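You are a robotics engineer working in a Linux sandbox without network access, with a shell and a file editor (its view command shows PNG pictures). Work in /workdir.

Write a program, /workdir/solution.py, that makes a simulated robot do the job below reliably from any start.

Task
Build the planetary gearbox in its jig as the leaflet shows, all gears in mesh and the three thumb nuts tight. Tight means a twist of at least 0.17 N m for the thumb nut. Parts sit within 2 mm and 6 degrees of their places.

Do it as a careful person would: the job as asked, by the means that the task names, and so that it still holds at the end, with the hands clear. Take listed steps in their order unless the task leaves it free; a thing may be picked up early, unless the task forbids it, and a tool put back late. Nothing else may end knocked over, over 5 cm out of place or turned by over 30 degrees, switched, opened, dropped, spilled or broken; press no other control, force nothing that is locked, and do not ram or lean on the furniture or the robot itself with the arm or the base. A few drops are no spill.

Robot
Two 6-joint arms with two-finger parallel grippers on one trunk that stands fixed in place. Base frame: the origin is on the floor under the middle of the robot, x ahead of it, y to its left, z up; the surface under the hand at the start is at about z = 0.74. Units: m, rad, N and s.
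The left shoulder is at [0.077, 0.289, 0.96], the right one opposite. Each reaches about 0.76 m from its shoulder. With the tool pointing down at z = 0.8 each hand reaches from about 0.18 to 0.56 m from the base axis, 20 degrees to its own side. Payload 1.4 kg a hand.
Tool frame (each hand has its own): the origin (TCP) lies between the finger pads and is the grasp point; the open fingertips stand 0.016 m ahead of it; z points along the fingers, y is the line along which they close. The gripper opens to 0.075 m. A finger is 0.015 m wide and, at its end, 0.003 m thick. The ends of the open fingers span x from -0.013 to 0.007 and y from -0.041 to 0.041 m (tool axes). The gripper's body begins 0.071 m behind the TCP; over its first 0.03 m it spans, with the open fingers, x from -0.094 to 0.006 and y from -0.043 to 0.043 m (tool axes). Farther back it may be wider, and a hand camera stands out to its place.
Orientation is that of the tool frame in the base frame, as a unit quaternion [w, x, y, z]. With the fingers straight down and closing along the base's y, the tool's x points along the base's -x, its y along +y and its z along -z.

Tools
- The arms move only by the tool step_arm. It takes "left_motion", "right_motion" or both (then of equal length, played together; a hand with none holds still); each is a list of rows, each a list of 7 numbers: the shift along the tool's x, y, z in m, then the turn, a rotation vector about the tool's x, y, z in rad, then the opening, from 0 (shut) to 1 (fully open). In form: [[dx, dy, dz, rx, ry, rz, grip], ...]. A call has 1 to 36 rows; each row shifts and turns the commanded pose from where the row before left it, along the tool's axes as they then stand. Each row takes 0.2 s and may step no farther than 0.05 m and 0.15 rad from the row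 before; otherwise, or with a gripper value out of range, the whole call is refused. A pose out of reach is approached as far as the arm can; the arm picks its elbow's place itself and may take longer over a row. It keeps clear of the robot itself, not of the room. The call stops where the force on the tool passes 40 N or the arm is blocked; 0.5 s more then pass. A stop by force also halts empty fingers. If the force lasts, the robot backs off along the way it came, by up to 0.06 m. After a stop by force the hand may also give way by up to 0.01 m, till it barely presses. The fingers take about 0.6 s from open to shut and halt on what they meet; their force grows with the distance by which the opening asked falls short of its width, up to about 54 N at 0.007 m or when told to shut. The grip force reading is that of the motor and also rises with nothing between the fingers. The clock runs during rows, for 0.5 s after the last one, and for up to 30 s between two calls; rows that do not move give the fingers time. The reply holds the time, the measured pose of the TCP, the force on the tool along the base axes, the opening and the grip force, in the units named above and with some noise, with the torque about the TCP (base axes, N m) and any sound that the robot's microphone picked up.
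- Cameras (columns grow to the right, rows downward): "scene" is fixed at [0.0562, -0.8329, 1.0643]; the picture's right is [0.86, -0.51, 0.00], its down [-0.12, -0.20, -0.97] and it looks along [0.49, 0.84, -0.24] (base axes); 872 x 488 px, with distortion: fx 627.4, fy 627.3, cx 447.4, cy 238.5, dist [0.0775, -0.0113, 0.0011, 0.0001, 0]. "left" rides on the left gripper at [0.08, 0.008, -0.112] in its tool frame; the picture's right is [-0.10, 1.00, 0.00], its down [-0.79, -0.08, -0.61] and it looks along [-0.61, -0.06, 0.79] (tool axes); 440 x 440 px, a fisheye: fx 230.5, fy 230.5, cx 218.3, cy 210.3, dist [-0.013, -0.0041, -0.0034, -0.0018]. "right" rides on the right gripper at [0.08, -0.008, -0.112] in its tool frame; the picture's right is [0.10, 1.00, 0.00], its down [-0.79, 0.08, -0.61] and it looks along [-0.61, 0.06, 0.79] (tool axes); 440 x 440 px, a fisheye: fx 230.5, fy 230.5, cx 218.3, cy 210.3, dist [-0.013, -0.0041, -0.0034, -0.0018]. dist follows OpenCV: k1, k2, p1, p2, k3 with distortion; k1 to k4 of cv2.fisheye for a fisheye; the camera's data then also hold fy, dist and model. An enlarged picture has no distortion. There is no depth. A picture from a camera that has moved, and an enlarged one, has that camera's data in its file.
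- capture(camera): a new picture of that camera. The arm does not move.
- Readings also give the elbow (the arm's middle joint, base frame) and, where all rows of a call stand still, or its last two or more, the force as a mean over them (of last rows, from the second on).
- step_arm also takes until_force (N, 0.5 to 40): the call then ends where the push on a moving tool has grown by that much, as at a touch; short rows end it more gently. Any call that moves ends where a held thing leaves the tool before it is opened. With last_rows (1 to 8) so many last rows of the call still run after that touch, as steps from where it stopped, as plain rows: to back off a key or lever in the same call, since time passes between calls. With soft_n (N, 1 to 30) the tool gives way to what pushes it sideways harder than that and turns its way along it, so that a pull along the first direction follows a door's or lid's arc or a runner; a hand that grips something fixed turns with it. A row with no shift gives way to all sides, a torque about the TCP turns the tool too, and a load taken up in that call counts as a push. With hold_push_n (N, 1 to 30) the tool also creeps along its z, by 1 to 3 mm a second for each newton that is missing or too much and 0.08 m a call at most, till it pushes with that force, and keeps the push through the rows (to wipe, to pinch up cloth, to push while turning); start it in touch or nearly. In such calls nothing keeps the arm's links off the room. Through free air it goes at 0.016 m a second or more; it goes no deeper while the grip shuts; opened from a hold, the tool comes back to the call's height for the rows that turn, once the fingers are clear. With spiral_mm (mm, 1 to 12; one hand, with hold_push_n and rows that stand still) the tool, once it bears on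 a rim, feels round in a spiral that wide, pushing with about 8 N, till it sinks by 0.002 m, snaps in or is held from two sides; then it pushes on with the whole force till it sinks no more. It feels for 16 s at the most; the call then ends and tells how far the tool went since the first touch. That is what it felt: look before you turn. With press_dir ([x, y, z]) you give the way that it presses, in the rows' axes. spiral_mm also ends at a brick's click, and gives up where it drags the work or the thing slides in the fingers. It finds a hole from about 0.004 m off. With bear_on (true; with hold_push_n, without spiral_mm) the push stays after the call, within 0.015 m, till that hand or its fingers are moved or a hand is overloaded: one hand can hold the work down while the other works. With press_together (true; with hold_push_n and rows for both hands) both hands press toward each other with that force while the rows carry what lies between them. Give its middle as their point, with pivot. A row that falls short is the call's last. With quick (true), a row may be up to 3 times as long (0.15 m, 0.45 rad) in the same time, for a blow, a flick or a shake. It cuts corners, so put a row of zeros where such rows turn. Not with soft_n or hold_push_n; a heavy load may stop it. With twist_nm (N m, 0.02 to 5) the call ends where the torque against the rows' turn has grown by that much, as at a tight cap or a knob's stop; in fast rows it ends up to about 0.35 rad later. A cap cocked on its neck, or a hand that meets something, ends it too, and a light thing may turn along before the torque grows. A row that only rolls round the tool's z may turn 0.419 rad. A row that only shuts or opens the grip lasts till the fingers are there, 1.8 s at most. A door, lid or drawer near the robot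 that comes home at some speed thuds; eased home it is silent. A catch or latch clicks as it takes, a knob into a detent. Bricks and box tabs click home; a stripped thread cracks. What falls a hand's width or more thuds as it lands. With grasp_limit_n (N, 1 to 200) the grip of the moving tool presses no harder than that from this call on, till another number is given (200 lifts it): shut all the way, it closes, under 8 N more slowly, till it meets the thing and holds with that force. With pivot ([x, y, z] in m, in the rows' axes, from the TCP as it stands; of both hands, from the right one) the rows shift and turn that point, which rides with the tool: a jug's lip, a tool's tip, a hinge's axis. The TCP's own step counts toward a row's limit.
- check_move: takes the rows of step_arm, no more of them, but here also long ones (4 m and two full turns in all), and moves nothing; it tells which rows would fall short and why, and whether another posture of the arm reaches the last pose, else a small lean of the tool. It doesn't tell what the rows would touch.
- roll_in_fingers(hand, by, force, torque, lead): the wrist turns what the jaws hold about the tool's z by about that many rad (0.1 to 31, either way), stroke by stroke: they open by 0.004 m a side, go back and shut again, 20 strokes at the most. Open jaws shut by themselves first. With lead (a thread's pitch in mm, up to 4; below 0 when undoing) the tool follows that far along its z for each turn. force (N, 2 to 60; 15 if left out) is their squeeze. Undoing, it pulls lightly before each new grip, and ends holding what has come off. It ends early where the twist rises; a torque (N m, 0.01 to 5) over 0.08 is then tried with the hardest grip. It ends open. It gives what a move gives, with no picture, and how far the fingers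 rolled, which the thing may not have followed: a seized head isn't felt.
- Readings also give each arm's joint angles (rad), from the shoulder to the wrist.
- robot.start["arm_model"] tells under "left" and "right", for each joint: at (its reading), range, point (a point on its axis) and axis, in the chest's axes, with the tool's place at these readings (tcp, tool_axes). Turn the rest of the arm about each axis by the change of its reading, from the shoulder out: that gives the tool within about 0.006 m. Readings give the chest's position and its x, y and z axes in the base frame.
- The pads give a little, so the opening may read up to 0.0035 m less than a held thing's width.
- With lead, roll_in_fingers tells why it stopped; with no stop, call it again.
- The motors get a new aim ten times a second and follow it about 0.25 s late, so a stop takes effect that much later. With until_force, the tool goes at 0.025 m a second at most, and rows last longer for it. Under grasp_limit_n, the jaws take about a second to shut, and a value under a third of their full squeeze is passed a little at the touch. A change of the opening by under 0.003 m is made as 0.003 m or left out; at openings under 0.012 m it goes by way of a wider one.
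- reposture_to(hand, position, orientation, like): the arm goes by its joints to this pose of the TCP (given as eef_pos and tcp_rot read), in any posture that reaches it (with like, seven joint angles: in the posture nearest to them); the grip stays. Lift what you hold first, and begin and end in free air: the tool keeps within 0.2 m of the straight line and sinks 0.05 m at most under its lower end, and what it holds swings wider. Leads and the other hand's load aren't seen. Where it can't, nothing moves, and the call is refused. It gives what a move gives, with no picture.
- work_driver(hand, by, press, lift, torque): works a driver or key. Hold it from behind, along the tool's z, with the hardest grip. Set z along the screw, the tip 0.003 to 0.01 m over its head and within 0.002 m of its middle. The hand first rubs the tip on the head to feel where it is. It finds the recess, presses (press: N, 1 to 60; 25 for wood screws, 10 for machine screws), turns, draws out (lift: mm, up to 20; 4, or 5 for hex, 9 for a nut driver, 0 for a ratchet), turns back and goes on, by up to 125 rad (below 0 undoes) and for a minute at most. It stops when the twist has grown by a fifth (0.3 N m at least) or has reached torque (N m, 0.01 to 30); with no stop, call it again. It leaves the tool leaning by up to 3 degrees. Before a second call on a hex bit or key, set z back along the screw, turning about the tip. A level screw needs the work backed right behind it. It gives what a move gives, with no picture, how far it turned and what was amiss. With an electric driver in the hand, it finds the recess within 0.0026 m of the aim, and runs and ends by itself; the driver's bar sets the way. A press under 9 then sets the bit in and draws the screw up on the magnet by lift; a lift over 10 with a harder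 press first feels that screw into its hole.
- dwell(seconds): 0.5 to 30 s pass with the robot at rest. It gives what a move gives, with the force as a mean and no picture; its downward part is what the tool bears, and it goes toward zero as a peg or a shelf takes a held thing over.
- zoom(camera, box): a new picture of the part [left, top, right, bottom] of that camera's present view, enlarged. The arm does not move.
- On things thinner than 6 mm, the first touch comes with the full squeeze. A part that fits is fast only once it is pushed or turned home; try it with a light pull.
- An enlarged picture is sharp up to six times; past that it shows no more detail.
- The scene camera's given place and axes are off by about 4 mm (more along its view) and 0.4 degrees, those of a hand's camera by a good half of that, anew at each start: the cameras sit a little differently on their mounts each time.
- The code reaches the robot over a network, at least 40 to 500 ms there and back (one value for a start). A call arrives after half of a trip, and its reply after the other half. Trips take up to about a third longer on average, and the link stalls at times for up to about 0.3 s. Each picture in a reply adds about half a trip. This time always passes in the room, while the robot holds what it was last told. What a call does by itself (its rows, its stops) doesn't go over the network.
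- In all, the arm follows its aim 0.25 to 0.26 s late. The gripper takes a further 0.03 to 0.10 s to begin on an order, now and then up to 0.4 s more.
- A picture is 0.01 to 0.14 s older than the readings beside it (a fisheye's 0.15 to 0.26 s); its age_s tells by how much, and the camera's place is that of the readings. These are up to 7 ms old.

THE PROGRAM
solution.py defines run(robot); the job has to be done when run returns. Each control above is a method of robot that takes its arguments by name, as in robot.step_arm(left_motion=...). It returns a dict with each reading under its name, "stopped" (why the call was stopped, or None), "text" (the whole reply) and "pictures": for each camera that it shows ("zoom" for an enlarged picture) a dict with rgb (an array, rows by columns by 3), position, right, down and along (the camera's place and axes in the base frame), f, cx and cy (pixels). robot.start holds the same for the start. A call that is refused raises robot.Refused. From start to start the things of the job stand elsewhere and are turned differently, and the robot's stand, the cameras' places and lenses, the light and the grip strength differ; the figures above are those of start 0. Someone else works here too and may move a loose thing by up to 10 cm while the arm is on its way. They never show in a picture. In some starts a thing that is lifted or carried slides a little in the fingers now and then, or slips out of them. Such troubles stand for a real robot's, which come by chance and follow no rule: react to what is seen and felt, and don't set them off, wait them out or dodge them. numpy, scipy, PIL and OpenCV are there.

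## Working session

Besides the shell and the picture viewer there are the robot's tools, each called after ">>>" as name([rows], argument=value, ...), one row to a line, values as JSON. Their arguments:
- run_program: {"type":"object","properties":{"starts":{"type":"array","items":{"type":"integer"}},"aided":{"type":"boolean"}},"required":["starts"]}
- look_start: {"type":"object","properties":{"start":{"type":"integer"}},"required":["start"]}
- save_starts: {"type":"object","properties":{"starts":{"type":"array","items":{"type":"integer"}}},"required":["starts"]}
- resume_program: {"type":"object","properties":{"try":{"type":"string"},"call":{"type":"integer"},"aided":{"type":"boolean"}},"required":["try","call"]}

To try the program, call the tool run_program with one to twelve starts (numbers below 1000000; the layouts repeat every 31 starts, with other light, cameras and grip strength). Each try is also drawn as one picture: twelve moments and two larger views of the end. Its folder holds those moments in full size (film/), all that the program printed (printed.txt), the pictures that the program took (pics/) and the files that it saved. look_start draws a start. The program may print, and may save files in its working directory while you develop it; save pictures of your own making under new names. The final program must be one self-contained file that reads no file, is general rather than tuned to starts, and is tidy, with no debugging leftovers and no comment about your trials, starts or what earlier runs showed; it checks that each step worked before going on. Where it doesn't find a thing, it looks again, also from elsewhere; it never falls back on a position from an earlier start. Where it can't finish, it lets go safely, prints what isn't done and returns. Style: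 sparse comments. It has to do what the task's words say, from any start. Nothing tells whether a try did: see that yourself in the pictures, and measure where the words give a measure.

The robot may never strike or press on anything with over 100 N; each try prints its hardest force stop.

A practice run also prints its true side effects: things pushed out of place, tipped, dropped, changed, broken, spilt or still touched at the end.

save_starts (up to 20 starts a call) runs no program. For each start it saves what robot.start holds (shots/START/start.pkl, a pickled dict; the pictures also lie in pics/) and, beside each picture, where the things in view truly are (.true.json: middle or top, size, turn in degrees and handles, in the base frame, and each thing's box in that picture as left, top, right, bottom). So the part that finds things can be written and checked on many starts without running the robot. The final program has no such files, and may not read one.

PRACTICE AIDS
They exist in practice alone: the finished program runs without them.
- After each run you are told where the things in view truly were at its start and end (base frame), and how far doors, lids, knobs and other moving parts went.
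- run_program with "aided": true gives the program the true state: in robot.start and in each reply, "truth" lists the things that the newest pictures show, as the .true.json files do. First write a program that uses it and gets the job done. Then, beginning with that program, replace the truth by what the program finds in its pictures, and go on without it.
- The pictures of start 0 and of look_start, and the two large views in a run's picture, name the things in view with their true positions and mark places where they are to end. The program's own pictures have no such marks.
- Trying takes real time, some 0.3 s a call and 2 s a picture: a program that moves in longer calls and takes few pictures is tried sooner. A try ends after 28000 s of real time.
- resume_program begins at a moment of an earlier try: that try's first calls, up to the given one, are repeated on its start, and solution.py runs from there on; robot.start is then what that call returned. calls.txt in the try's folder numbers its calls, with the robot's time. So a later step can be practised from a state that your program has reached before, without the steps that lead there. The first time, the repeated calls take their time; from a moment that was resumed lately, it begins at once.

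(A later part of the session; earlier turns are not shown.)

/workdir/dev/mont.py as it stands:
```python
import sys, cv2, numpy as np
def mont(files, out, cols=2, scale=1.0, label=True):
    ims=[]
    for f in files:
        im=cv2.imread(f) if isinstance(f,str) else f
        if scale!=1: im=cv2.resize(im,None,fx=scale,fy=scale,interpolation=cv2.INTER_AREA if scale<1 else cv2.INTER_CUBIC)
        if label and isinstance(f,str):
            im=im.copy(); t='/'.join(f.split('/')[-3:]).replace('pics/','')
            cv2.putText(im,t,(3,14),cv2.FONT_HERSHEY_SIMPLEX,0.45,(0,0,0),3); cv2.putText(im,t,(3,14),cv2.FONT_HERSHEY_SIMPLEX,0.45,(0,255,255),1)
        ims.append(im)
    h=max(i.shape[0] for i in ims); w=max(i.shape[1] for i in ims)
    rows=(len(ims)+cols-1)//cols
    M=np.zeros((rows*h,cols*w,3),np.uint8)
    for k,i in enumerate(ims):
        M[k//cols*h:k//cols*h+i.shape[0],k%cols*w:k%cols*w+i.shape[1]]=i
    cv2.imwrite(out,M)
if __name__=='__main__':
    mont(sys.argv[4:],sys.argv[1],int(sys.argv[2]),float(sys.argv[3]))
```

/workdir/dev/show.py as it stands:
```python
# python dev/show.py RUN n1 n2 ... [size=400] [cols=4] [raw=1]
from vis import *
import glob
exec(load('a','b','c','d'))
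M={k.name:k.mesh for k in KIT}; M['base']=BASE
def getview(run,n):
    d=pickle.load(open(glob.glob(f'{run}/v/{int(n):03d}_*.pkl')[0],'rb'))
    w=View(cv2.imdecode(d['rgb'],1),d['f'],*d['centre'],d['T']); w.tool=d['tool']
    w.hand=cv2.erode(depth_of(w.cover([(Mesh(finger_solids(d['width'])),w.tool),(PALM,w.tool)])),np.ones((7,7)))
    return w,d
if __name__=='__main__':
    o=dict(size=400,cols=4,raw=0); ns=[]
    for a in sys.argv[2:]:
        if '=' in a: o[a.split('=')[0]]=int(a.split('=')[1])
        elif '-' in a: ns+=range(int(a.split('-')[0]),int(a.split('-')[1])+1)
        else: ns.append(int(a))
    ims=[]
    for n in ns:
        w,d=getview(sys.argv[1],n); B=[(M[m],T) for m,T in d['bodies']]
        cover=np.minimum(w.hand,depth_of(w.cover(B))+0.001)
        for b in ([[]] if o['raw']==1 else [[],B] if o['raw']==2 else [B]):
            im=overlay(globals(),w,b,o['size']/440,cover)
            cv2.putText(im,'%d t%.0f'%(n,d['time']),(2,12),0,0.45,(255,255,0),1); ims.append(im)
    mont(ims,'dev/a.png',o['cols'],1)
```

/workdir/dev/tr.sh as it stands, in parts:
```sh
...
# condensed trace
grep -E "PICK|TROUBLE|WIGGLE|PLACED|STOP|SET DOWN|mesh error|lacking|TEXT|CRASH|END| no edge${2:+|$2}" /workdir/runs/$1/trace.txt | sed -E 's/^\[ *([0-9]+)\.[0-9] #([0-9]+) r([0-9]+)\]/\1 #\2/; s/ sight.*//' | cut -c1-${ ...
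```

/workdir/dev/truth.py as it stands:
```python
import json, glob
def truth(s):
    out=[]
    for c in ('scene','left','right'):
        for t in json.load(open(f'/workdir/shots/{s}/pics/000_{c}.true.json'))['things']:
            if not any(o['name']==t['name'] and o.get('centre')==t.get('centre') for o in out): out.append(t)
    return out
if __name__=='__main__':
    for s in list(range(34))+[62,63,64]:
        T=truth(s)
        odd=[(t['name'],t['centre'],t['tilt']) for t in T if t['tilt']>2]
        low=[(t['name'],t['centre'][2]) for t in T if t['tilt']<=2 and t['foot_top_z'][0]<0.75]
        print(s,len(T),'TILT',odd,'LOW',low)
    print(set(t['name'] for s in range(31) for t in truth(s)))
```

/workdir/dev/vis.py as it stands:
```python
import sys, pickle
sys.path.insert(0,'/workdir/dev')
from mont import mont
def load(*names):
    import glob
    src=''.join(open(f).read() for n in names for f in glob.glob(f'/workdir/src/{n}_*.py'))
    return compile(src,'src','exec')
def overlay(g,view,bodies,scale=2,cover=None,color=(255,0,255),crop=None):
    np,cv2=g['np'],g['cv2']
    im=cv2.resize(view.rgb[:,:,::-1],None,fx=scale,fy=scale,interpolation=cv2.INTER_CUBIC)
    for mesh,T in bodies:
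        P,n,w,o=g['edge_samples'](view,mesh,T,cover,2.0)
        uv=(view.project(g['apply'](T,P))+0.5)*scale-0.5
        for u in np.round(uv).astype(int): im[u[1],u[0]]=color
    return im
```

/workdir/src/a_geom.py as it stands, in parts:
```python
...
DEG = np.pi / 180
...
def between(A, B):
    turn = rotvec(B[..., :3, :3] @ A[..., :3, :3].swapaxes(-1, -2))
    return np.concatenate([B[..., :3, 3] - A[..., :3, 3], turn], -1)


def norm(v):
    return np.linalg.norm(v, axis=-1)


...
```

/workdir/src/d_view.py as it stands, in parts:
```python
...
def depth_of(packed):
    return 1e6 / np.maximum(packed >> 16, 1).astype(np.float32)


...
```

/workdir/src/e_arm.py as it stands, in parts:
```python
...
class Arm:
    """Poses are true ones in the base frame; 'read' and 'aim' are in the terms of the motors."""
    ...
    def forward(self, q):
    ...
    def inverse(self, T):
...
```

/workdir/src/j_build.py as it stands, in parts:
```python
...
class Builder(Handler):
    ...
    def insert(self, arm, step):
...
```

View /workdir/dev/a.png

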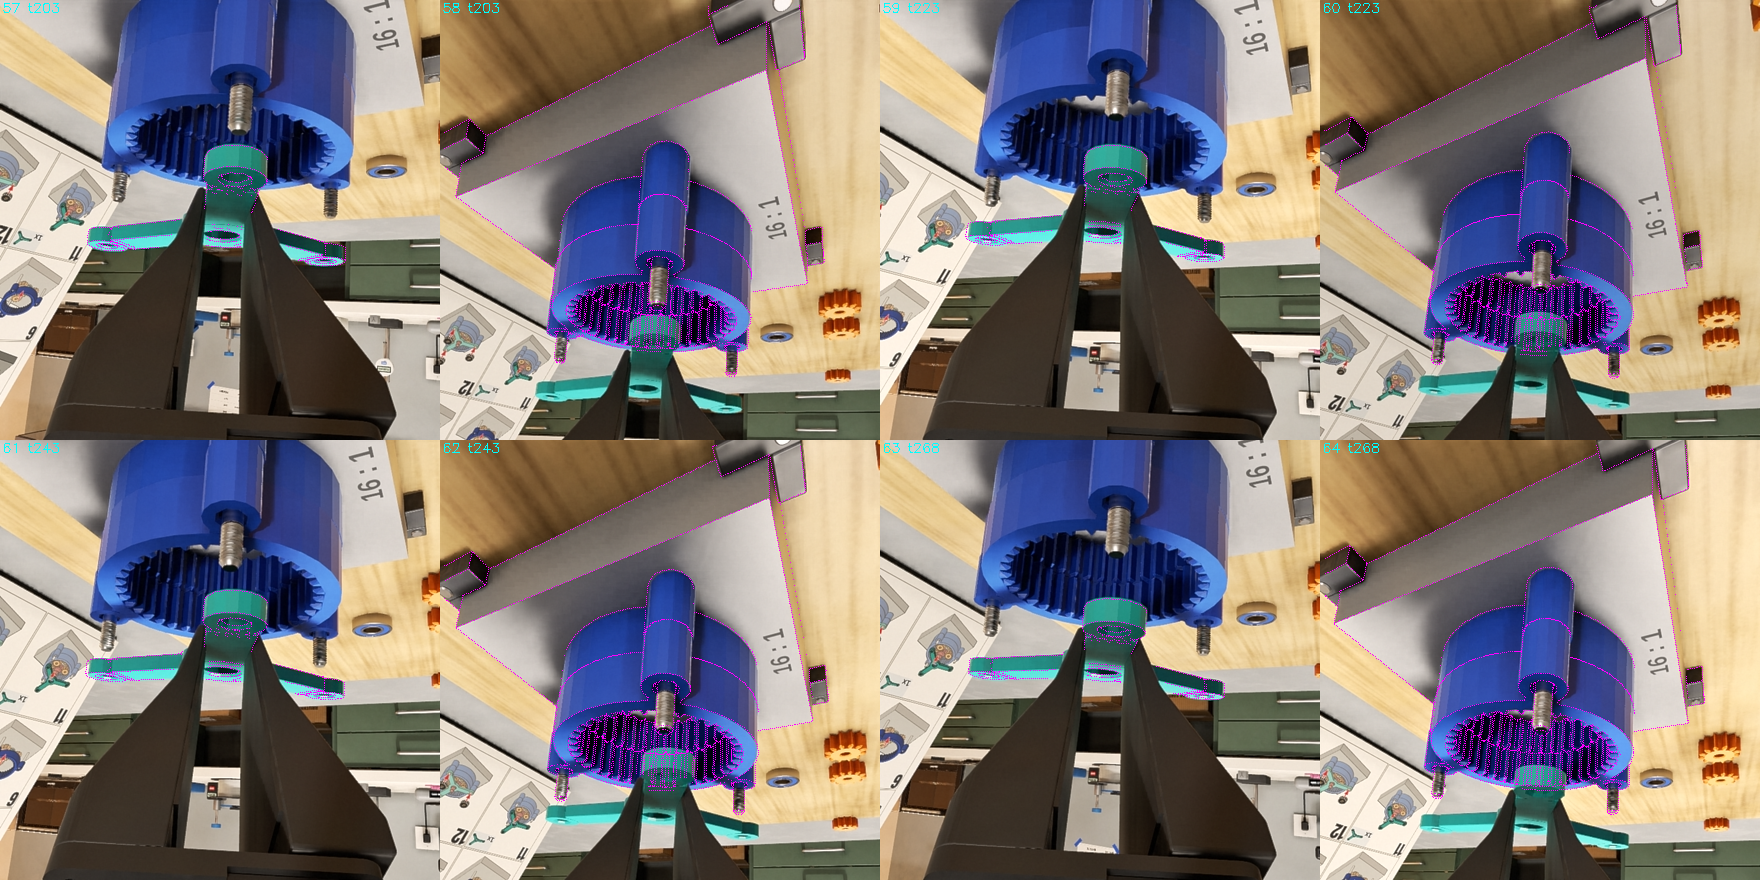

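```bash
cd /workdir; cat > dev/t31.py <<'E'
import pickle, numpy as np, cv2
np.set_printoptions(precision=3,suppress=True,linewidth=200)
ims=[]
for s in range(34):
    S=pickle.load(open(f'shots/{s}/start.pkl','rb')); p=S['pictures']['scene']
    print(s,np.array(p['position']),np.array(p['along']),round(p['f']),p['rgb'].shape,[k for k in p if k not in('rgb','position','right','down','along','f','cx','cy')])
    if s<12: ims.append(cv2.resize(p['rgb'],(581,325),interpolation=cv2.INTER_AREA))
cv2.imwrite('dev/a.png',np.vstack([np.hstack(ims[i:i+3]) for i in range(0,12,3)])[...,::-1])
E
python dev/t31.py; grep -l '"scene"' runs/*/calls.txt | head; grep -h scene runs/00[1-5]*/calls.txt | head -5
```

```text
0 [ 0.056 -0.833  1.064] [ 0.495  0.836 -0.236] 627 (488, 872, 3) ['fy', 'dist', 'model', 'age_s']
1 [ 0.27  -0.789  1.207] [ 0.177  0.901 -0.397] 617 (488, 872, 3) ['fy', 'dist', 'model', 'age_s']
2 [0.005 0.154 2.106] [ 0.305 -0.145 -0.941] 658 (488, 872, 3) ['fy', 'dist', 'model', 'age_s']
3 [0.167 0.097 1.839] [ 0.219 -0.049 -0.975] 548 (488, 872, 3) ['fy', 'dist', 'model', 'age_s']
4 [ 0.171 -0.064  1.854] [ 0.176  0.045 -0.983] 550 (488, 872, 3) ['fy', 'dist', 'model', 'age_s']
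5 [ 0.354 -0.318  1.802] [ 0.152  0.316 -0.936] 583 (488, 872, 3) ['fy', 'dist', 'model', 'age_s']
6 [ 0.277 -0.249  1.862] [ 0.156  0.169 -0.973] 595 (488, 872, 3) ['fy', 'dist', 'model', 'age_s']
7 [0.212 0.098 1.834] [ 0.248 -0.111 -0.962] 541 (488, 872, 3) ['fy', 'dist', 'model', 'age_s']
8 [0.301 0.127 1.819] [ 0.236 -0.09  -0.968] 658 (488, 872, 3) ['fy', 'dist', 'model', 'age_s']
9 [ 0.316 -0.325  1.809] [ 0.155  0.258 -0.954] 533 (488, 872, 3) ['fy', 'dist', 'model', 'age_s']
10 [ 0.202 -0.281  1.817] [ 0.249  0.243 -0.937] 658 (488, 872, 3) ['fy', 'dist', 'model', 'age_s']
11 [ 0.248 -0.883  1.1  ] [ 0.26   0.923 -0.284] 604 (488, 872, 3) ['fy', 'dist', 'model', 'age_s']
12 [0.228 0.257 1.83 ] [ 0.133 -0.222 -0.966] 545 (488, 872, 3) ['fy', 'dist', 'model', 'age_s']
13 [0.313 0.209 1.819] [ 0.205 -0.295 -0.933] 526 (488, 872, 3) ['fy', 'dist', 'model', 'age_s']
14 [ 0.109 -0.753  1.073] [ 0.388  0.886 -0.253] 610 (488, 872, 3) ['fy', 'dist', 'model', 'age_s']
15 [0.376 0.311 1.765] [ 0.127 -0.233 -0.964] 510 (488, 872, 3) ['fy', 'dist', 'model', 'age_s']
16 [-0.006  0.855  1.759] [ 0.369 -0.59  -0.719] 658 (488, 872, 3) ['fy', 'dist', 'model', 'age_s']
17 [-0.075 -0.145  2.171] [ 0.302  0.062 -0.951] 658 (488, 872, 3) ['fy', 'dist', 'model', 'age_s']
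18 [ 0.297 -0.845  1.145] [ 0.12   0.934 -0.337] 589 (488, 872, 3) ['fy', 'dist', 'model', 'age_s']
19 [ 0.47  -0.828  1.385] [-0.021  0.768 -0.641] 519 (488, 872, 3) ['fy', 'dist', 'model', 'age_s']
20 [ 0.301 -0.287  1.856] [ 0.112  0.13  -0.985] 468 (488, 872, 3) ['fy', 'dist', 'model', 'age_s']
21 [0.192 0.444 1.708] [ 0.251 -0.531 -0.809] 528 (488, 872, 3) ['fy', 'dist', 'model', 'age_s']
22 [ 0.213 -0.193  1.868] [ 0.232  0.17  -0.958] 658 (488, 872, 3) ['fy', 'dist', 'model', 'age_s']
23 [ 0.117 -0.044  1.835] [ 0.381  0.046 -0.923] 658 (488, 872, 3) ['fy', 'dist', 'model', 'age_s']
24 [0.264 0.133 1.841] [ 0.132 -0.143 -0.981] 481 (488, 872, 3) ['fy', 'dist', 'model', 'age_s']
25 [-0.102 -1.053  1.558] [ 0.347  0.737 -0.581] 658 (488, 872, 3) ['fy', 'dist', 'model', 'age_s']
26 [ 0.337 -0.187  1.831] [ 0.115  0.23  -0.966] 569 (488, 872, 3) ['fy', 'dist', 'model', 'age_s']
27 [ 0.314 -0.336  1.802] [ 0.12   0.302 -0.946] 452 (488, 872, 3) ['fy', 'dist', 'model', 'age_s']
28 [ 0.324 -0.62   1.678] [ 0.146  0.546 -0.825] 501 (488, 872, 3) ['fy', 'dist', 'model', 'age_s']
29 [ 0.253 -0.049  1.878] [ 0.138  0.057 -0.989] 526 (488, 872, 3) ['fy', 'dist', 'model', 'age_s']
30 [0.283 0.082 1.829] [ 0.176 -0.117 -0.977] 509 (488, 872, 3) ['fy', 'dist', 'model', 'age_s']
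31 [0.14  0.985 1.611] [ 0.239 -0.749 -0.619] 658 (488, 872, 3) ['fy', 'dist', 'model', 'age_s']
32 [-0.07   0.99   1.615] [ 0.359 -0.721 -0.593] 658 (488, 872, 3) ['fy', 'dist', 'model', 'age_s']
33 [ 0.087 -0.875  1.761] [ 0.277  0.629 -0.727] 658 (488, 872, 3) ['fy', 'dist', 'model', 'age_s']
```

View /workdir/dev/a.png

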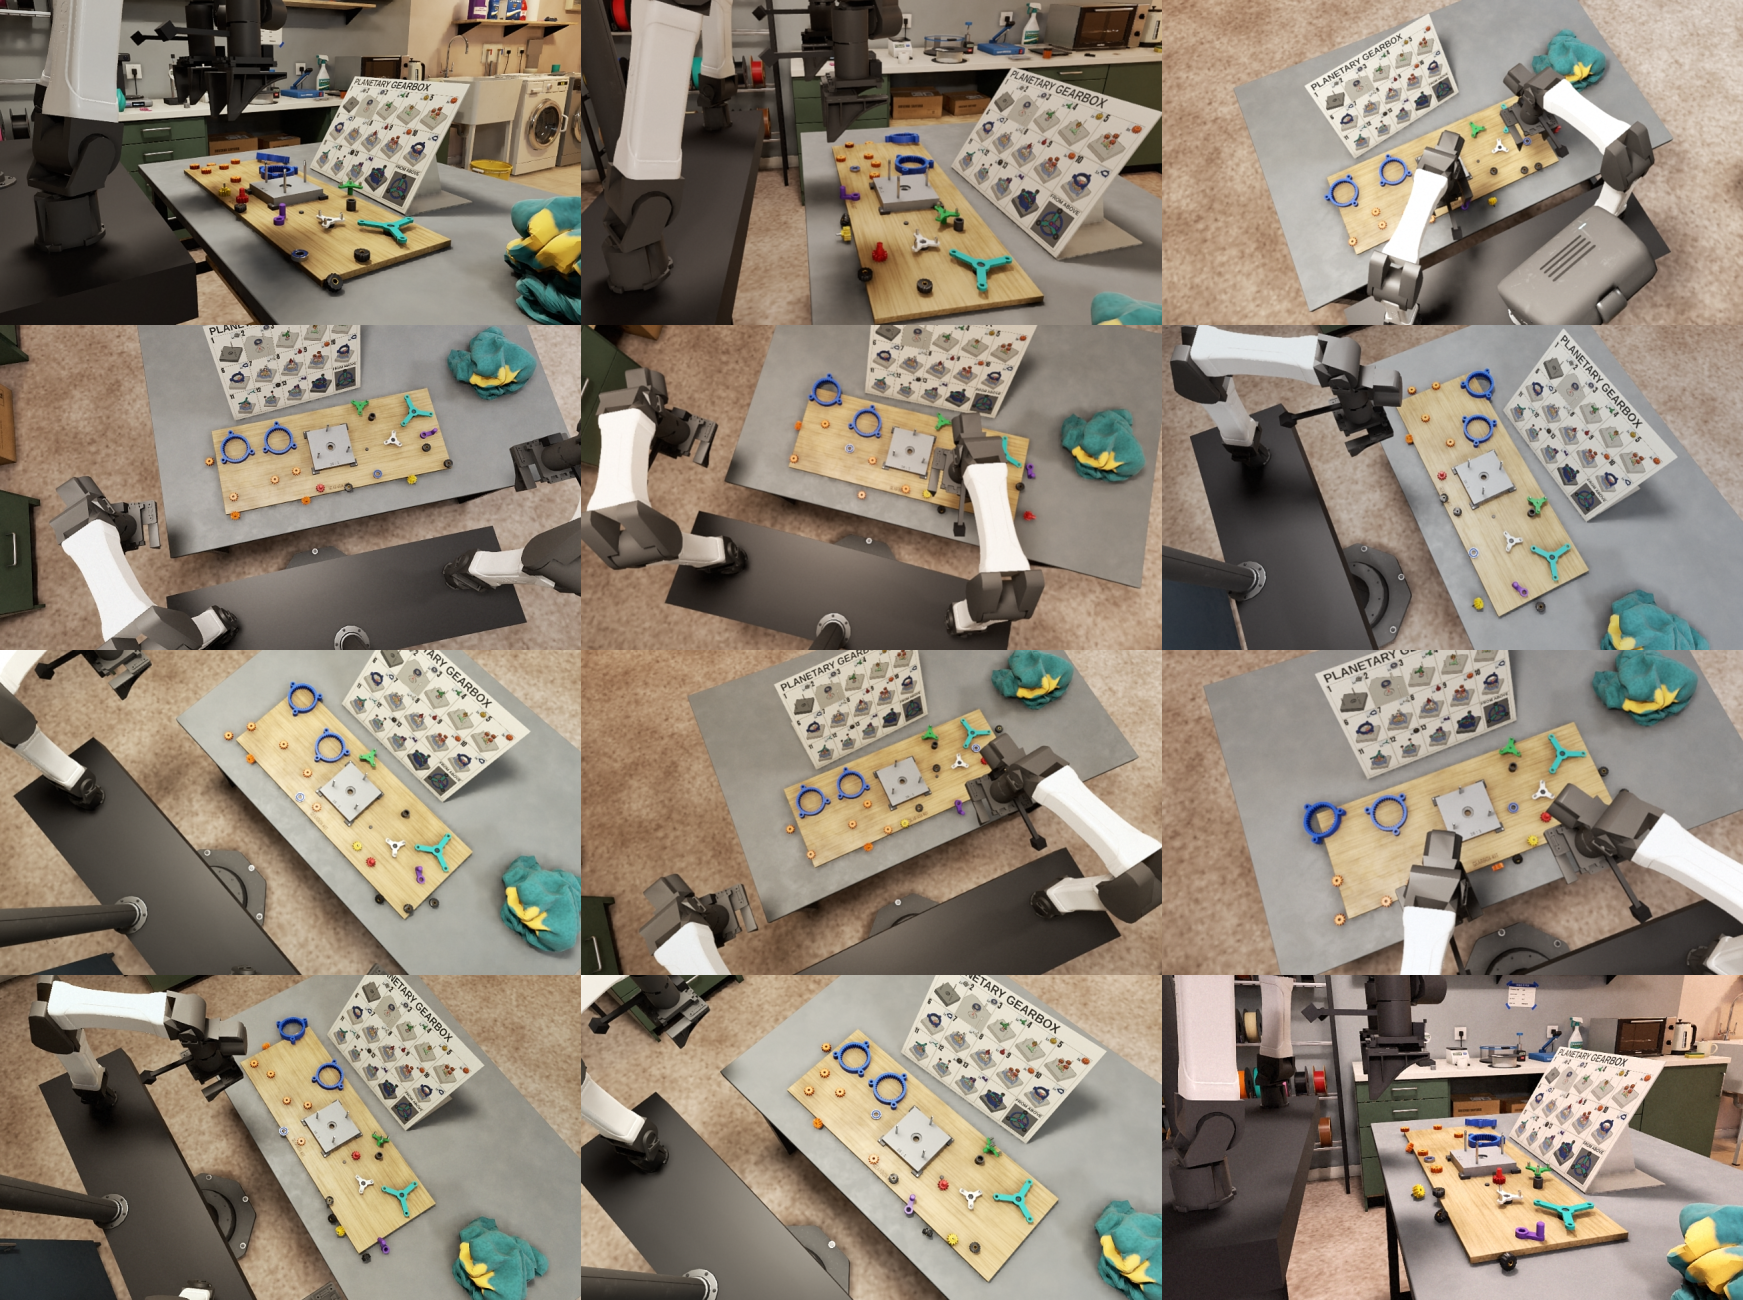

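```bash
cd /workdir; cat > dev/t32.py <<'E'
import re,glob
for f in sorted(glob.glob('runs/016_*/trace.txt')):
    out=[];cur=None
    for l in open(f):
        m=re.search(r'=== STEP (\d+) (.*)',l)
        if m: cur=dict(n=m[2][:8],w=0,h=0,lean='',p=0,stop=0); out.append(cur)
        if not cur: continue
        if 'WIGGLE' in l: cur['w']+=1
        if 'held v' in l: cur['h']+=1
        if '] PICK' in l: cur['p']+=1
        m=re.search(r' goal .* lean (\d+)',l)
        if m: cur['lean']=m[1]
    print(f.split('/')[1][4:],' | '.join('%s L%s p%d h%d w%d'%(c['n'],c['lean'],c['p'],c['h'],c['w']) if (c['w'] or c['p']>1) else '%s L%s'%(c['n'][:4],c['lean']) for c in out))
E
python dev/t32.py
cat > dev/t33.py <<'E'
import sys; sys.path.insert(0,'dev')
from vis import *
import glob
exec(load('a','b','c','d','e'))
class R: pass
np.set_printoptions(precision=3,suppress=True,linewidth=200)
for run in sorted(glob.glob('runs/016_*'))[:8]:
    S=pickle.load(open(run+'/state_s.pkl','rb')); r=R(); r.start=S['start']
    L=pickle.load(open(run+'/log.pkl','rb'))
    for name in ('left','right'):
        a=Arm(r,name); D=[];Tq=[]
        for t,n,read,aim,F,M,w,q in L:
            if n!=name or aim is None: continue
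            if norm(between(aim,read)[:3])>0.008: continue
            dq=a.inverse(aim)-a.inverse(read)
            q0=a.inverse(read)
            J=np.array([between(a.forward(q0),a.forward(q0+d))/1e-5 for d in np.eye(6)*1e-5])
            D.append(dq); Tq.append(-J@np.r_[F,M])
        D=np.array(D);Tq=np.array(Tq)
        if len(D)<60: continue
        K=[];C=[]
        for j in range(6):
            ok=np.abs(D[:,j])<0.06
            for _ in range(4):
                p=np.polyfit(D[ok,j],Tq[ok,j],1); e=Tq[:,j]-np.polyval(p,D[:,j]); ok=np.abs(e)<2.5*np.median(np.abs(e))*1.48
            K.append(p[0]);C.append(np.corrcoef(D[ok,j],Tq[ok,j])[0,1])
        print(run[9:],name,len(D),'K',np.round(K),'corr',np.round(C,2),'dq80 deg',np.round(np.percentile(np.abs(D-np.median(D,0)),80,axis=0)/DEG,2),'tq80',np.round(np.percentile(np.abs(Tq-np.median(Tq,0)),80,axis=0),2))
E
OMP_NUM_THREADS=1 python dev/t33.py
```

```text
start0 bear L1
start15 ring L35 | ring L35 | spider L41 p1 h1 w1 | thumb nu L35 p2 h1 w0 | thumb nu L28 p5 h1 w0 | thumb nu L p12 h0 w0
start17 ring L28 | ring L28 | spid L5 | thumb nu L0 p1 h1 w1 | thum L14
start19 ring L36 | ring L35 | spid L21 | thum L13 | thum L22 | thumb nu L30 p2 h1 w0
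start2 bearing L14 p1 h1 w1 | output c L14 p1 h1 w2 | middle s L48 p2 h3 w0 | plan L21 | plan L7 | plan L14 | ring L14 | middle c L15 p2 h1 w0 | input su L22 p2 h3 w0 | plan L28 | planet L14 p1 h1 w1 | planet L31 p2 h2 w0 | ring L14 p2 h1 w0 | spid L14 | cran L21
start23 ring L35 | ring L35 | spid L34 | thumb nu L28 p2 h1 w0 | thum L34 | thumb nu L p8 h0 w0
start24 bear L20 | output c L34 p3 h8 w9 | middle s L30 p1 h1 w1 | plan L22 | planet L40 p1 h3 w3 | planet L35 p2 h1 w0 | ring L43 | midd L22 | input su L22 p4 h3 w0 | plan L28 | planet L35 p1 h1 w1 | planet L22 p2 h3 w3 | ring L48 p2 h1 w0 | spid L21 | crank L28 p1 h1 w2
start25 ring L14 p2 h1 w0 | ring L21 | spider L14 p1 h2 w3 | thum L13 | thum L15 | thumb nu L p12 h0 w0
start26 ring L35 p1 h1 w1 | ring L34 | spider L44 p1 h16 w11
start5 bear L35 | outp L42 | middle s L36 p2 h3 w1 | plan L41 | plan L42 | planet L30 p1 h1 w2 | ring L28 | midd L36 | input su L35 p1 h1 w1 | planet L28 p1 h1 w1 | planet L35 p2 h5 w4 | planet L35 p2 h3 w0 | ring L35 p2 h1 w0 | spider L28 p2 h3 w0 | cran L43
start8 bear L28 | output c L p2 h0 w0
start9 bear L28 | output c L42 p2 h3 w0 | middle s L29 p2 h3 w1 | planet L28 p1 h2 w3 | planet L35 p1 h1 w1 | plan L42 | ring L49 p1 h1 w1 | middle c L27 p1 h2 w3 | input su L35 p1 h1 w1 | planet L42 p3 h2 w1 | planet L49 p1 h2 w5 | planet L49 p2 h1 w0 | ring L61 p1 h4 w6 | spider L36 p1 h1 w1 | cran L35
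start15 left 128 K [49. -1. -0.  4. -8. 11.] corr [ 0.25 -0.03 -0.02  0.07 -0.45  0.72] dq80 deg [0.16 0.51 0.93 0.92 0.51 0.6 ] tq80 [0.64 0.98 1.37 0.97 0.19 0.18]
start15 right 154 K [ 15. -33.  29. -22.  -7.  10.] corr [ 0.11 -0.35  0.35 -0.29 -0.5   0.65] dq80 deg [0.18 0.47 0.68 0.68 0.68 0.7 ] tq80 [0.6  1.01 1.43 1.03 0.16 0.19]
start17 right 203 K [-6. 31. -9.  8.  5.  3.] corr [-0.07  0.27 -0.14  0.3   0.27  0.49] dq80 deg [0.19 0.36 0.87 1.23 0.36 0.76] tq80 [0.29 0.93 1.16 0.66 0.13 0.11]
start19 right 237 K [ 12. -15.   9.  -6.   1.   2.] corr [ 0.12 -0.2   0.11 -0.07  0.08  0.14] dq80 deg [0.14 0.5  0.9  0.74 0.4  0.67] tq80 [0.42 0.97 1.49 1.15 0.14 0.18]
start2 left 110 K [ 3. 13.  9. -2. -0.  3.] corr [ 0.03  0.15  0.08 -0.02 -0.02  0.32] dq80 deg [0.16 0.33 0.47 0.51 0.35 0.35] tq80 [0.36 0.59 1.02 0.71 0.14 0.07]
start2 right 165 K [-9. 21. 10.  7.  1.  1.] corr [-0.06  0.27  0.15  0.15  0.06  0.11] dq80 deg [0.13 0.38 0.55 0.59 0.39 0.29] tq80 [0.35 0.65 0.84 0.56 0.13 0.06]
start23 right 233 K [ 48. -19.  34. -35.  -5.  14.] corr [ 0.18 -0.32  0.42 -0.48 -0.27  0.67] dq80 deg [0.13 0.63 1.06 0.97 0.57 0.58] tq80 [0.71 0.86 1.5  1.15 0.21 0.23]
start24 left 124 K [ 4.  2. -1. 12.  0.  2.] corr [ 0.02  0.02 -0.01  0.2   0.02  0.17] dq80 deg [0.13 0.41 0.48 0.6  0.4  0.28] tq80 [0.44 0.92 1.27 0.88 0.15 0.07]
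start24 right 187 K [11. 22. -6.  7. -1.  3.] corr [ 0.09  0.22 -0.06  0.13 -0.04  0.34] dq80 deg [0.14 0.39 0.58 0.7  0.38 0.33] tq80 [0.33 0.86 1.14 0.82 0.11 0.07]
start25 right 235 K [ 4. -3. 20.  4.  6.  0.] corr [ 0.05 -0.06  0.22  0.04  0.27  0.05] dq80 deg [0.14 0.6  0.66 0.5  0.3  0.66] tq80 [0.33 0.62 1.12 0.79 0.14 0.12]
```

```bash
cd /workdir; python dev/truth.py | cut -c1-330; grep -h "mesh error" runs/016_*/trace.txt runs/01[01]_*/trace.txt | awk '{printf "%s:%s ", $2,$NF}' ; echo; cat dev/vis.py
```

```text
0 16 TILT [('ring gear', [0.61, 0.285, 0.764], 15), ('thumb nut', [0.369, -0.39, 0.75], 38)] LOW [('planet gear', 0.746)]
1 16 TILT [('middle sun gear', [0.335, -0.103, 0.753], 90), ('ring gear', [0.572, 0.378, 0.762], 13)] LOW [('planet gear', 0.746)]
2 16 TILT [('middle sun gear', [0.271, -0.074, 0.75], 125), ('input sun gear', [0.408, -0.38, 0.751], 112), ('planet gear', [0.294, 0.256, 0.753], 43)] LOW []
3 16 TILT [('middle sun gear', [0.339, -0.301, 0.759], 42), ('planet gear', [0.347, 0.243, 0.754], 53), ('planet gear', [0.347, 0.027, 0.754], 55)] LOW [('planet gear', 0.746)]
4 16 TILT [('input sun gear', [0.389, -0.476, 0.751], 112), ('planet gear', [0.326, 0.03, 0.746], 180), ('planet gear', [0.49, 0.278, 0.753], 51)] LOW [('hand crank', 0.754)]
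5 16 TILT [('middle sun gear', [0.418, -0.28, 0.75], 126), ('planet gear', [0.448, 0.235, 0.754], 57), ('planet gear', [0.466, 0.377, 0.754], 58)] LOW [('planet gear', 0.746)]
6 16 TILT [('planet gear', [0.447, 0.144, 0.754], 55), ('thumb nut', [0.445, -0.399, 0.75], 38)] LOW [('planet gear', 0.746)]
7 16 TILT [('planet gear', [0.397, 0.049, 0.753], 50), ('hand crank', [0.392, -0.259, 0.763], 28)] LOW [('planet gear', 0.746)]
8 16 TILT [('planet gear', [0.393, -0.001, 0.753], 90), ('ring gear', [0.66, 0.362, 0.76], 13), ('hand crank', [0.371, -0.27, 0.749], 92), ('thumb nut', [0.395, -0.054, 0.75], 38)] LOW [('planet gear', 0.746)]
9 16 TILT [('output carrier', [0.692, -0.188, 0.766], 56), ('middle sun gear', [0.439, -0.353, 0.759], 45), ('planet gear', [0.56, 0.28, 0.753], 41), ('ring gear', [0.663, 0.28, 0.762], 12), ('hand crank', [0.527, -0.45, 0.762], 21), ('thumb nut', [0.445, -0.313, 0.75], 38)] LOW []
10 16 TILT [('output carrier', [0.651, -0.227, 0.773], 56), ('planet gear', [0.397, 0.139, 0.753], 51)] LOW [('planet gear', 0.746)]
11 16 TILT [('output carrier', [0.626, -0.14, 0.772], 3), ('middle sun gear', [0.367, -0.127, 0.75], 125), ('planet gear', [0.398, 0.156, 0.754], 58), ('ring gear', [0.667, 0.335, 0.758], 12), ('thumb nut', [0.395, -0.24, 0.75], 38)] LOW []
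12 16 TILT [('input sun gear', [0.312, -0.286, 0.751], 112), ('hand crank', [0.471, -0.349, 0.761], 27)] LOW [('planet gear', 0.746), ('planet gear', 0.746)]
13 16 TILT [('planet gear', [0.444, 0.169, 0.754], 90), ('planet gear', [0.447, 0.034, 0.754], 56), ('ring gear', [0.661, 0.294, 0.759], 11)] LOW [('input sun gear', 0.756), ('planet gear', 0.746)]
14 16 TILT [('output carrier', [0.57, -0.057, 0.773], 4), ('planet gear', [0.416, 0.43, 0.753], 43), ('thumb nut', [0.345, -0.218, 0.75], 38)] LOW [('input sun gear', 0.756), ('hand crank', 0.754)]
15 16 TILT [('planet gear', [0.444, -0.029, 0.753], 42)] LOW [('planet gear', 0.746), ('thumb nut', 0.747)]
16 16 TILT [('planet gear', [0.446, 0.385, 0.753], 90), ('thumb nut', [0.344, -0.11, 0.75], 36)] LOW [('planet gear', 0.746)]
17 16 TILT [('ring gear', [0.509, 0.24, 0.76], 11)] LOW [('planet gear', 0.746)]
18 16 TILT [('output bearing', [0.45, -0.337, 0.752], 48), ('input sun gear', [0.307, -0.031, 0.751], 114)] LOW []
19 16 TILT [] LOW [('planet gear', 0.746)]
20 16 TILT [('input sun gear', [0.511, -0.528, 0.751], 112), ('planet gear', [0.691, 0.232, 0.752], 38)] LOW [('planet gear', 0.746)]
21 16 TILT [('planet gear', [0.392, -0.054, 0.753], 90), ('thumb nut', [0.436, -0.489, 0.752], 60)] LOW [('output bearing', 0.744), ('planet gear', 0.746)]
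22 16 TILT [('planet gear', [0.447, -0.071, 0.754], 53), ('planet gear', [0.447, 0.164, 0.754], 53), ('planet gear', [0.447, -0.237, 0.754], 50)] LOW [('hand crank', 0.754)]
23 16 TILT [] LOW [('input sun gear', 0.756), ('planet gear', 0.746), ('thumb nut', 0.747)]
24 16 TILT [('output bearing', [0.398, -0.104, 0.752], 47), ('output carrier', [0.639, -0.163, 0.773], 56), ('input sun gear', [0.354, -0.214, 0.751], 112), ('planet gear', [0.394, 0.203, 0.753], 90), ('planet gear', [0.393, 0.135, 0.752], 38), ('ring gear', [0.681, 0.267, 0.763], 12)] LOW [('planet gear', 0.746), ('thumb nut', 
25 16 TILT [('output carrier', [0.547, -0.214, 0.773], 56)] LOW [('middle sun gear', 0.754)]
26 16 TILT [('planet gear', [0.446, 0.322, 0.753], 46), ('planet gear', [0.444, 0.076, 0.753], 42)] LOW [('hand crank', 0.754)]
27 16 TILT [('planet gear', [0.391, 0.177, 0.753], 90), ('ring gear', [0.685, 0.31, 0.758], 12)] LOW [('planet gear', 0.746), ('planet gear', 0.746)]
28 16 TILT [('output bearing', [0.539, -0.435, 0.753], 55), ('ring gear', [0.628, 0.284, 0.761], 13)] LOW [('planet gear', 0.746), ('planet gear', 0.746)]
29 16 TILT [('input sun gear', [0.362, -0.276, 0.751], 112), ('planet gear', [0.396, 0.263, 0.753], 47), ('planet gear', [0.506, 0.295, 0.746], 180), ('ring gear', [0.675, 0.254, 0.76], 11)] LOW [('planet gear', 0.746), ('hand crank', 0.754)]
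30 16 TILT [('planet gear', [0.46, 0.282, 0.753], 90), ('planet gear', [0.447, -0.049, 0.754], 54)] LOW [('planet gear', 0.746), ('thumb nut', 0.747)]
31 16 TILT [('ring gear', [0.61, 0.285, 0.764], 15), ('thumb nut', [0.369, -0.39, 0.75], 38)] LOW [('planet gear', 0.746)]
32 16 TILT [('middle sun gear', [0.335, -0.103, 0.753], 90), ('ring gear', [0.572, 0.378, 0.762], 13)] LOW [('planet gear', 0.746)]
33 16 TILT [('middle sun gear', [0.271, -0.074, 0.75], 125), ('input sun gear', [0.408, -0.38, 0.751], 112), ('planet gear', [0.294, 0.256, 0.753], 43)] LOW []
62 16 TILT [('ring gear', [0.61, 0.285, 0.764], 15), ('thumb nut', [0.369, -0.39, 0.75], 38)] LOW [('planet gear', 0.746)]
63 16 TILT [('middle sun gear', [0.335, -0.103, 0.753], 90), ('ring gear', [0.572, 0.378, 0.762], 13)] LOW [('planet gear', 0.746)]
64 16 TILT [('middle sun gear', [0.271, -0.074, 0.75], 125), ('input sun gear', [0.408, -0.38, 0.751], 112), ('planet gear', [0.294, 0.256, 0.753], 43)] LOW []
{'output bearing', 'middle carrier', 'hand crank', 'thumb nut', 'ring gear', 'planet gear', 'gearbox spider', 'input sun gear', 'output carrier', 'middle sun gear'}
316.8:-1.67 553.5:-12.83 573.8:8.07 590.4:8.51 604.4:10.52 618.1:3.37 640.5:3.70 507.7:3.48 790.4:-10.13 808.1:-4.78 822.9:-4.76 311.2:8.83 326.2:8.20 341.3:5.52 605.5:-0.96 622.9:-0.29 320.4:-11.15 335.8:11.05 351.4:14.31 366.1:8.91 381.1:9.44 394.7:-7.21 681.5:-8.39 702.7:7.34 718.0:-3.25 
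import sys, pickle
sys.path.insert(0,'/workdir/dev')
from mont import mont
def load(*names):
    import glob
    src=''.join(open(f).read() for n in names for f in glob.glob(f'/workdir/src/{n}_*.py'))
    return compile(src,'src','exec')
def overlay(g,view,bodies,scale=2,cover=None,color=(255,0,255),crop=None):
    np,cv2=g['np'],g['cv2']
    im=cv2.resize(view.rgb[:,:,::-1],None,fx=scale,fy=scale,interpolation=cv2.INTER_CUBIC)
    for mesh,T in bodies:
        P,n,w,o=g['edge_samples'](view,mesh,T,cover,2.0)
        uv=(view.project(g['apply'](T,P))+0.5)*scale-0.5
        for u in np.round(uv).astype(int): im[u[1],u[0]]=color
    return im
```

```bash
cd /workdir; for s in 15 25 23 19 8; do echo == $s; grep -E "identify v[0-9]+ thumb" runs/016_start$s/trace.txt | sed -E 's/^\[[^]]*\] identify //; s/thumb nut //' | awk 'NR<=14' | cut -c1-100; done
```

```text
== 15
v22 OK edge 0.61 col 0.48 n 177 tilt 2 [-105.6 -364.6 -28.3] low 742.1
v23 OK edge 0.72 col 0.55 n 160 tilt 1 [-25.4 -369.7 -18.4] low 752.0
v33 OK edge 0.62 col 0.41 n 180 tilt 35 [-146.5 -121.7 -25.9] low 741.7
v61 OK edge 0.59 col 0.32 n 431 tilt 1 [-19.8 -374.3 -30.9] low 741.5
v62 OK edge 0.61 col 0.20 n 451 tilt 0 [-20.0 -376.1 -31.1] low 741.3
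v66 OK edge 0.59 col 0.94 n 444 tilt 0 [-26.9 -45.5 58.7] low 829.9
v83 no edge 0.24 col 0.66 n 384 tilt 38 [-108.3 -375.0 -36.9] low 731.5
v84 no edge 0.38 col 0.54 n 134 tilt 5 [56.6 -282.2 -16.2] low 754.6
v85 no edge 0.63 col -0.08 n 185 tilt 1 [-105.7 -367.6 -29.5] low 741.8
v86 no edge 0.62 col -0.08 n 171 tilt 1 [-105.8 -367.8 -29.3] low 742.0
v88 no edge 0.37 col 0.63 n 135 tilt 4 [55.5 -281.2 -15.7] low 755.3
v89 OK edge 0.66 col 0.20 n 171 tilt 1 [-105.9 -367.8 -29.3] low 742.0
v91 OK edge 0.59 col 0.66 n 418 tilt 37 [-146.9 -126.3 -27.4] low 741.1
v92 OK edge 0.59 col 0.24 n 419 tilt 37 [-144.9 -125.1 -27.0] low 741.5
== 25
v24 OK edge 0.59 col 0.48 n 155 tilt 40 [-146.0 -250.3 -25.7] low 741.8
v25 OK edge 0.67 col 0.75 n 183 tilt 1 [-36.3 -326.8 -15.6] low 754.8
v27 no edge 0.38 col 0.07 n 112 tilt 134 [94.0 -502.7 -8.5] low 756.1
v34 OK edge 0.66 col 0.62 n 179 tilt 0 [-49.2 -130.8 -15.8] low 754.7
v67 OK edge 0.59 col 0.62 n 431 tilt 0 [-36.5 -325.2 -15.5] low 755.1
v71 OK edge 0.54 col 0.74 n 433 tilt 1 [-27.0 -45.6 59.7] low 830.5
v84 OK edge 0.50 col 0.27 n 440 tilt 1 [-49.0 -130.9 -17.1] low 754.1
v88 OK edge 0.55 col 0.93 n 437 tilt 0 [-26.7 44.4 59.3] low 830.2
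v101 no edge 0.46 col 0.19 n 361 tilt 36 [-150.1 -249.2 -26.8] low 741.9
v102 OK edge 0.59 col 0.44 n 188 tilt 34 [-148.1 -249.7 -26.8] low 741.9
v104 no edge 0.48 col 0.15 n 363 tilt 35 [-150.3 -250.0 -26.5] low 742.1
v105 OK edge 0.61 col 0.42 n 178 tilt 35 [-148.1 -249.6 -27.1] low 741.6
v107 no edge 0.48 col 0.13 n 365 tilt 35 [-150.3 -250.0 -26.1] low 742.6
v108 OK edge 0.59 col 0.43 n 186 tilt 35 [-150.9 -249.1 -16.6] low 752.1
== 23
v25 OK edge 0.59 col 0.68 n 162 tilt 1 [-24.8 -322.3 -15.3] low 755.2
v26 OK edge 0.60 col 0.51 n 141 tilt 3 [-71.5 -377.7 -17.4] low 752.8
v27 OK edge 0.53 col 0.49 n 257 tilt 177 [-175.8 -189.7 -17.1] low 753.6
v61 OK edge 0.56 col 0.57 n 418 tilt 1 [-71.2 -380.0 -30.3] low 740.3
v62 OK edge 0.52 col 0.50 n 432 tilt 1 [-71.6 -380.7 -30.6] low 740.0
v66 OK edge 0.58 col 0.83 n 401 tilt 1 [-27.0 -45.6 59.1] low 829.8
v79 OK edge 0.61 col 0.55 n 421 tilt 1 [-23.7 -317.1 -16.9] low 753.6
v83 OK edge 0.61 col 0.92 n 436 tilt 1 [-26.4 44.9 58.7] low 829.4
v96 no edge 0.32 col 0.80 n 510 tilt 167 [-176.8 -186.1 -29.4] low 736.9
v97 OK edge 0.52 col 0.34 n 150 tilt 3 [-177.6 -182.2 -14.6] low 753.0
v99 no edge 0.29 col 0.51 n 399 tilt 161 [-176.9 -179.6 -27.0] low 738.2
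v100 no edge 0.43 col 0.52 n 97 tilt 57 [-69.4 -62.7 -9.9] low 754.4
v101 OK edge 0.54 col 0.52 n 254 tilt 178 [-181.3 -179.9 -15.8] low 752.7
v103 OK edge 0.56 col 0.24 n 324 tilt 2 [-179.1 -179.9 -27.1] low 740.6
== 19
v24 OK edge 0.67 col 0.38 n 151 tilt 9 [-101.1 -343.4 -7.3] low 762.1
v25 OK edge 0.55 col 0.34 n 145 tilt 1 [-47.4 -365.6 -17.5] low 753.0
v26 no edge 0.27 col 0.42 n 135 tilt 85 [-143.3 -256.2 -12.9] low 752.5
v29 no edge 0.41 col 0.62 n 118 tilt 50 [65.0 -163.8 -13.4] low 753.0
v35 OK edge 0.59 col 0.34 n 189 tilt 1 [-111.2 -76.0 -16.1] low 754.3
v64 OK edge 0.54 col 0.36 n 413 tilt 0 [-102.6 -344.2 -14.9] low 754.4
v68 OK edge 0.53 col 0.81 n 427 tilt 1 [-26.9 -45.6 59.7] low 830.2
v81 OK edge 0.54 col 0.49 n 409 tilt 0 [-110.2 -75.8 -16.4] low 754.5
v85 OK edge 0.55 col 0.93 n 427 tilt 1 [-26.7 44.6 59.4] low 829.7
v98 OK edge 0.50 col 0.57 n 398 tilt 1 [-45.1 -366.2 -25.8] low 740.9
v99 OK edge 0.48 col 0.53 n 434 tilt 2 [-43.0 -363.8 -26.3] low 740.4
v103 no edge 0.32 col 0.01 n 212 tilt 84 [55.1 1.5 48.3] low 814.5
v105 no edge 0.26 col 0.10 n 172 tilt 140 [63.5 1.1 63.5] low 828.9
v107 no edge 0.19 col 0.00 n 191 tilt 90 [53.4 -2.2 56.3] low 820.5
== 8
v23 OK edge 0.66 col 0.44 n 168 tilt 1 [-22.5 -362.1 -17.9] low 752.6
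v24 OK edge 0.54 col 0.79 n 222 tilt 177 [-92.0 -385.0 -17.1] low 753.7
v33 OK edge 0.60 col 0.49 n 169 tilt 39 [-146.7 -74.3 -25.8] low 741.7
```

```bash
cd /workdir; cat > dev/multi.py <<'E'
# python dev/multi.py size cols raw RUN:n,n RUN:n ...
import sys; sys.argv,A=sys.argv[:1],sys.argv[1:]
from show import *
size,cols,raw=map(int,A[:3]); ims=[]
for a in A[3:]:
    run,ns=a.split(':')
    for n in ns.split(','):
        w,d=getview('runs/'+run,n); B=[(M[m],T) for m,T in d['bodies']]
        cover=np.minimum(w.hand,depth_of(w.cover(B))+0.001)
        for b in ([[]] if raw==1 else [[],B] if raw==2 else [B]):
            im=overlay(globals(),w,b,size/440,cover); cv2.putText(im,'%s v%s'%(run[4:],n),(2,12),0,0.45,(255,255,0),1); ims.append(im)
mont(ims,'dev/a.png',cols,1)
E
OMP_NUM_THREADS=1 python dev/multi.py 300 6 1 016_start15:62,83,85,89,92 016_start25:84,101,102,104 016_start23:27,96,97,101,103,62 016_start8:24 016_start19:26,103
```

```text
(no output)
```

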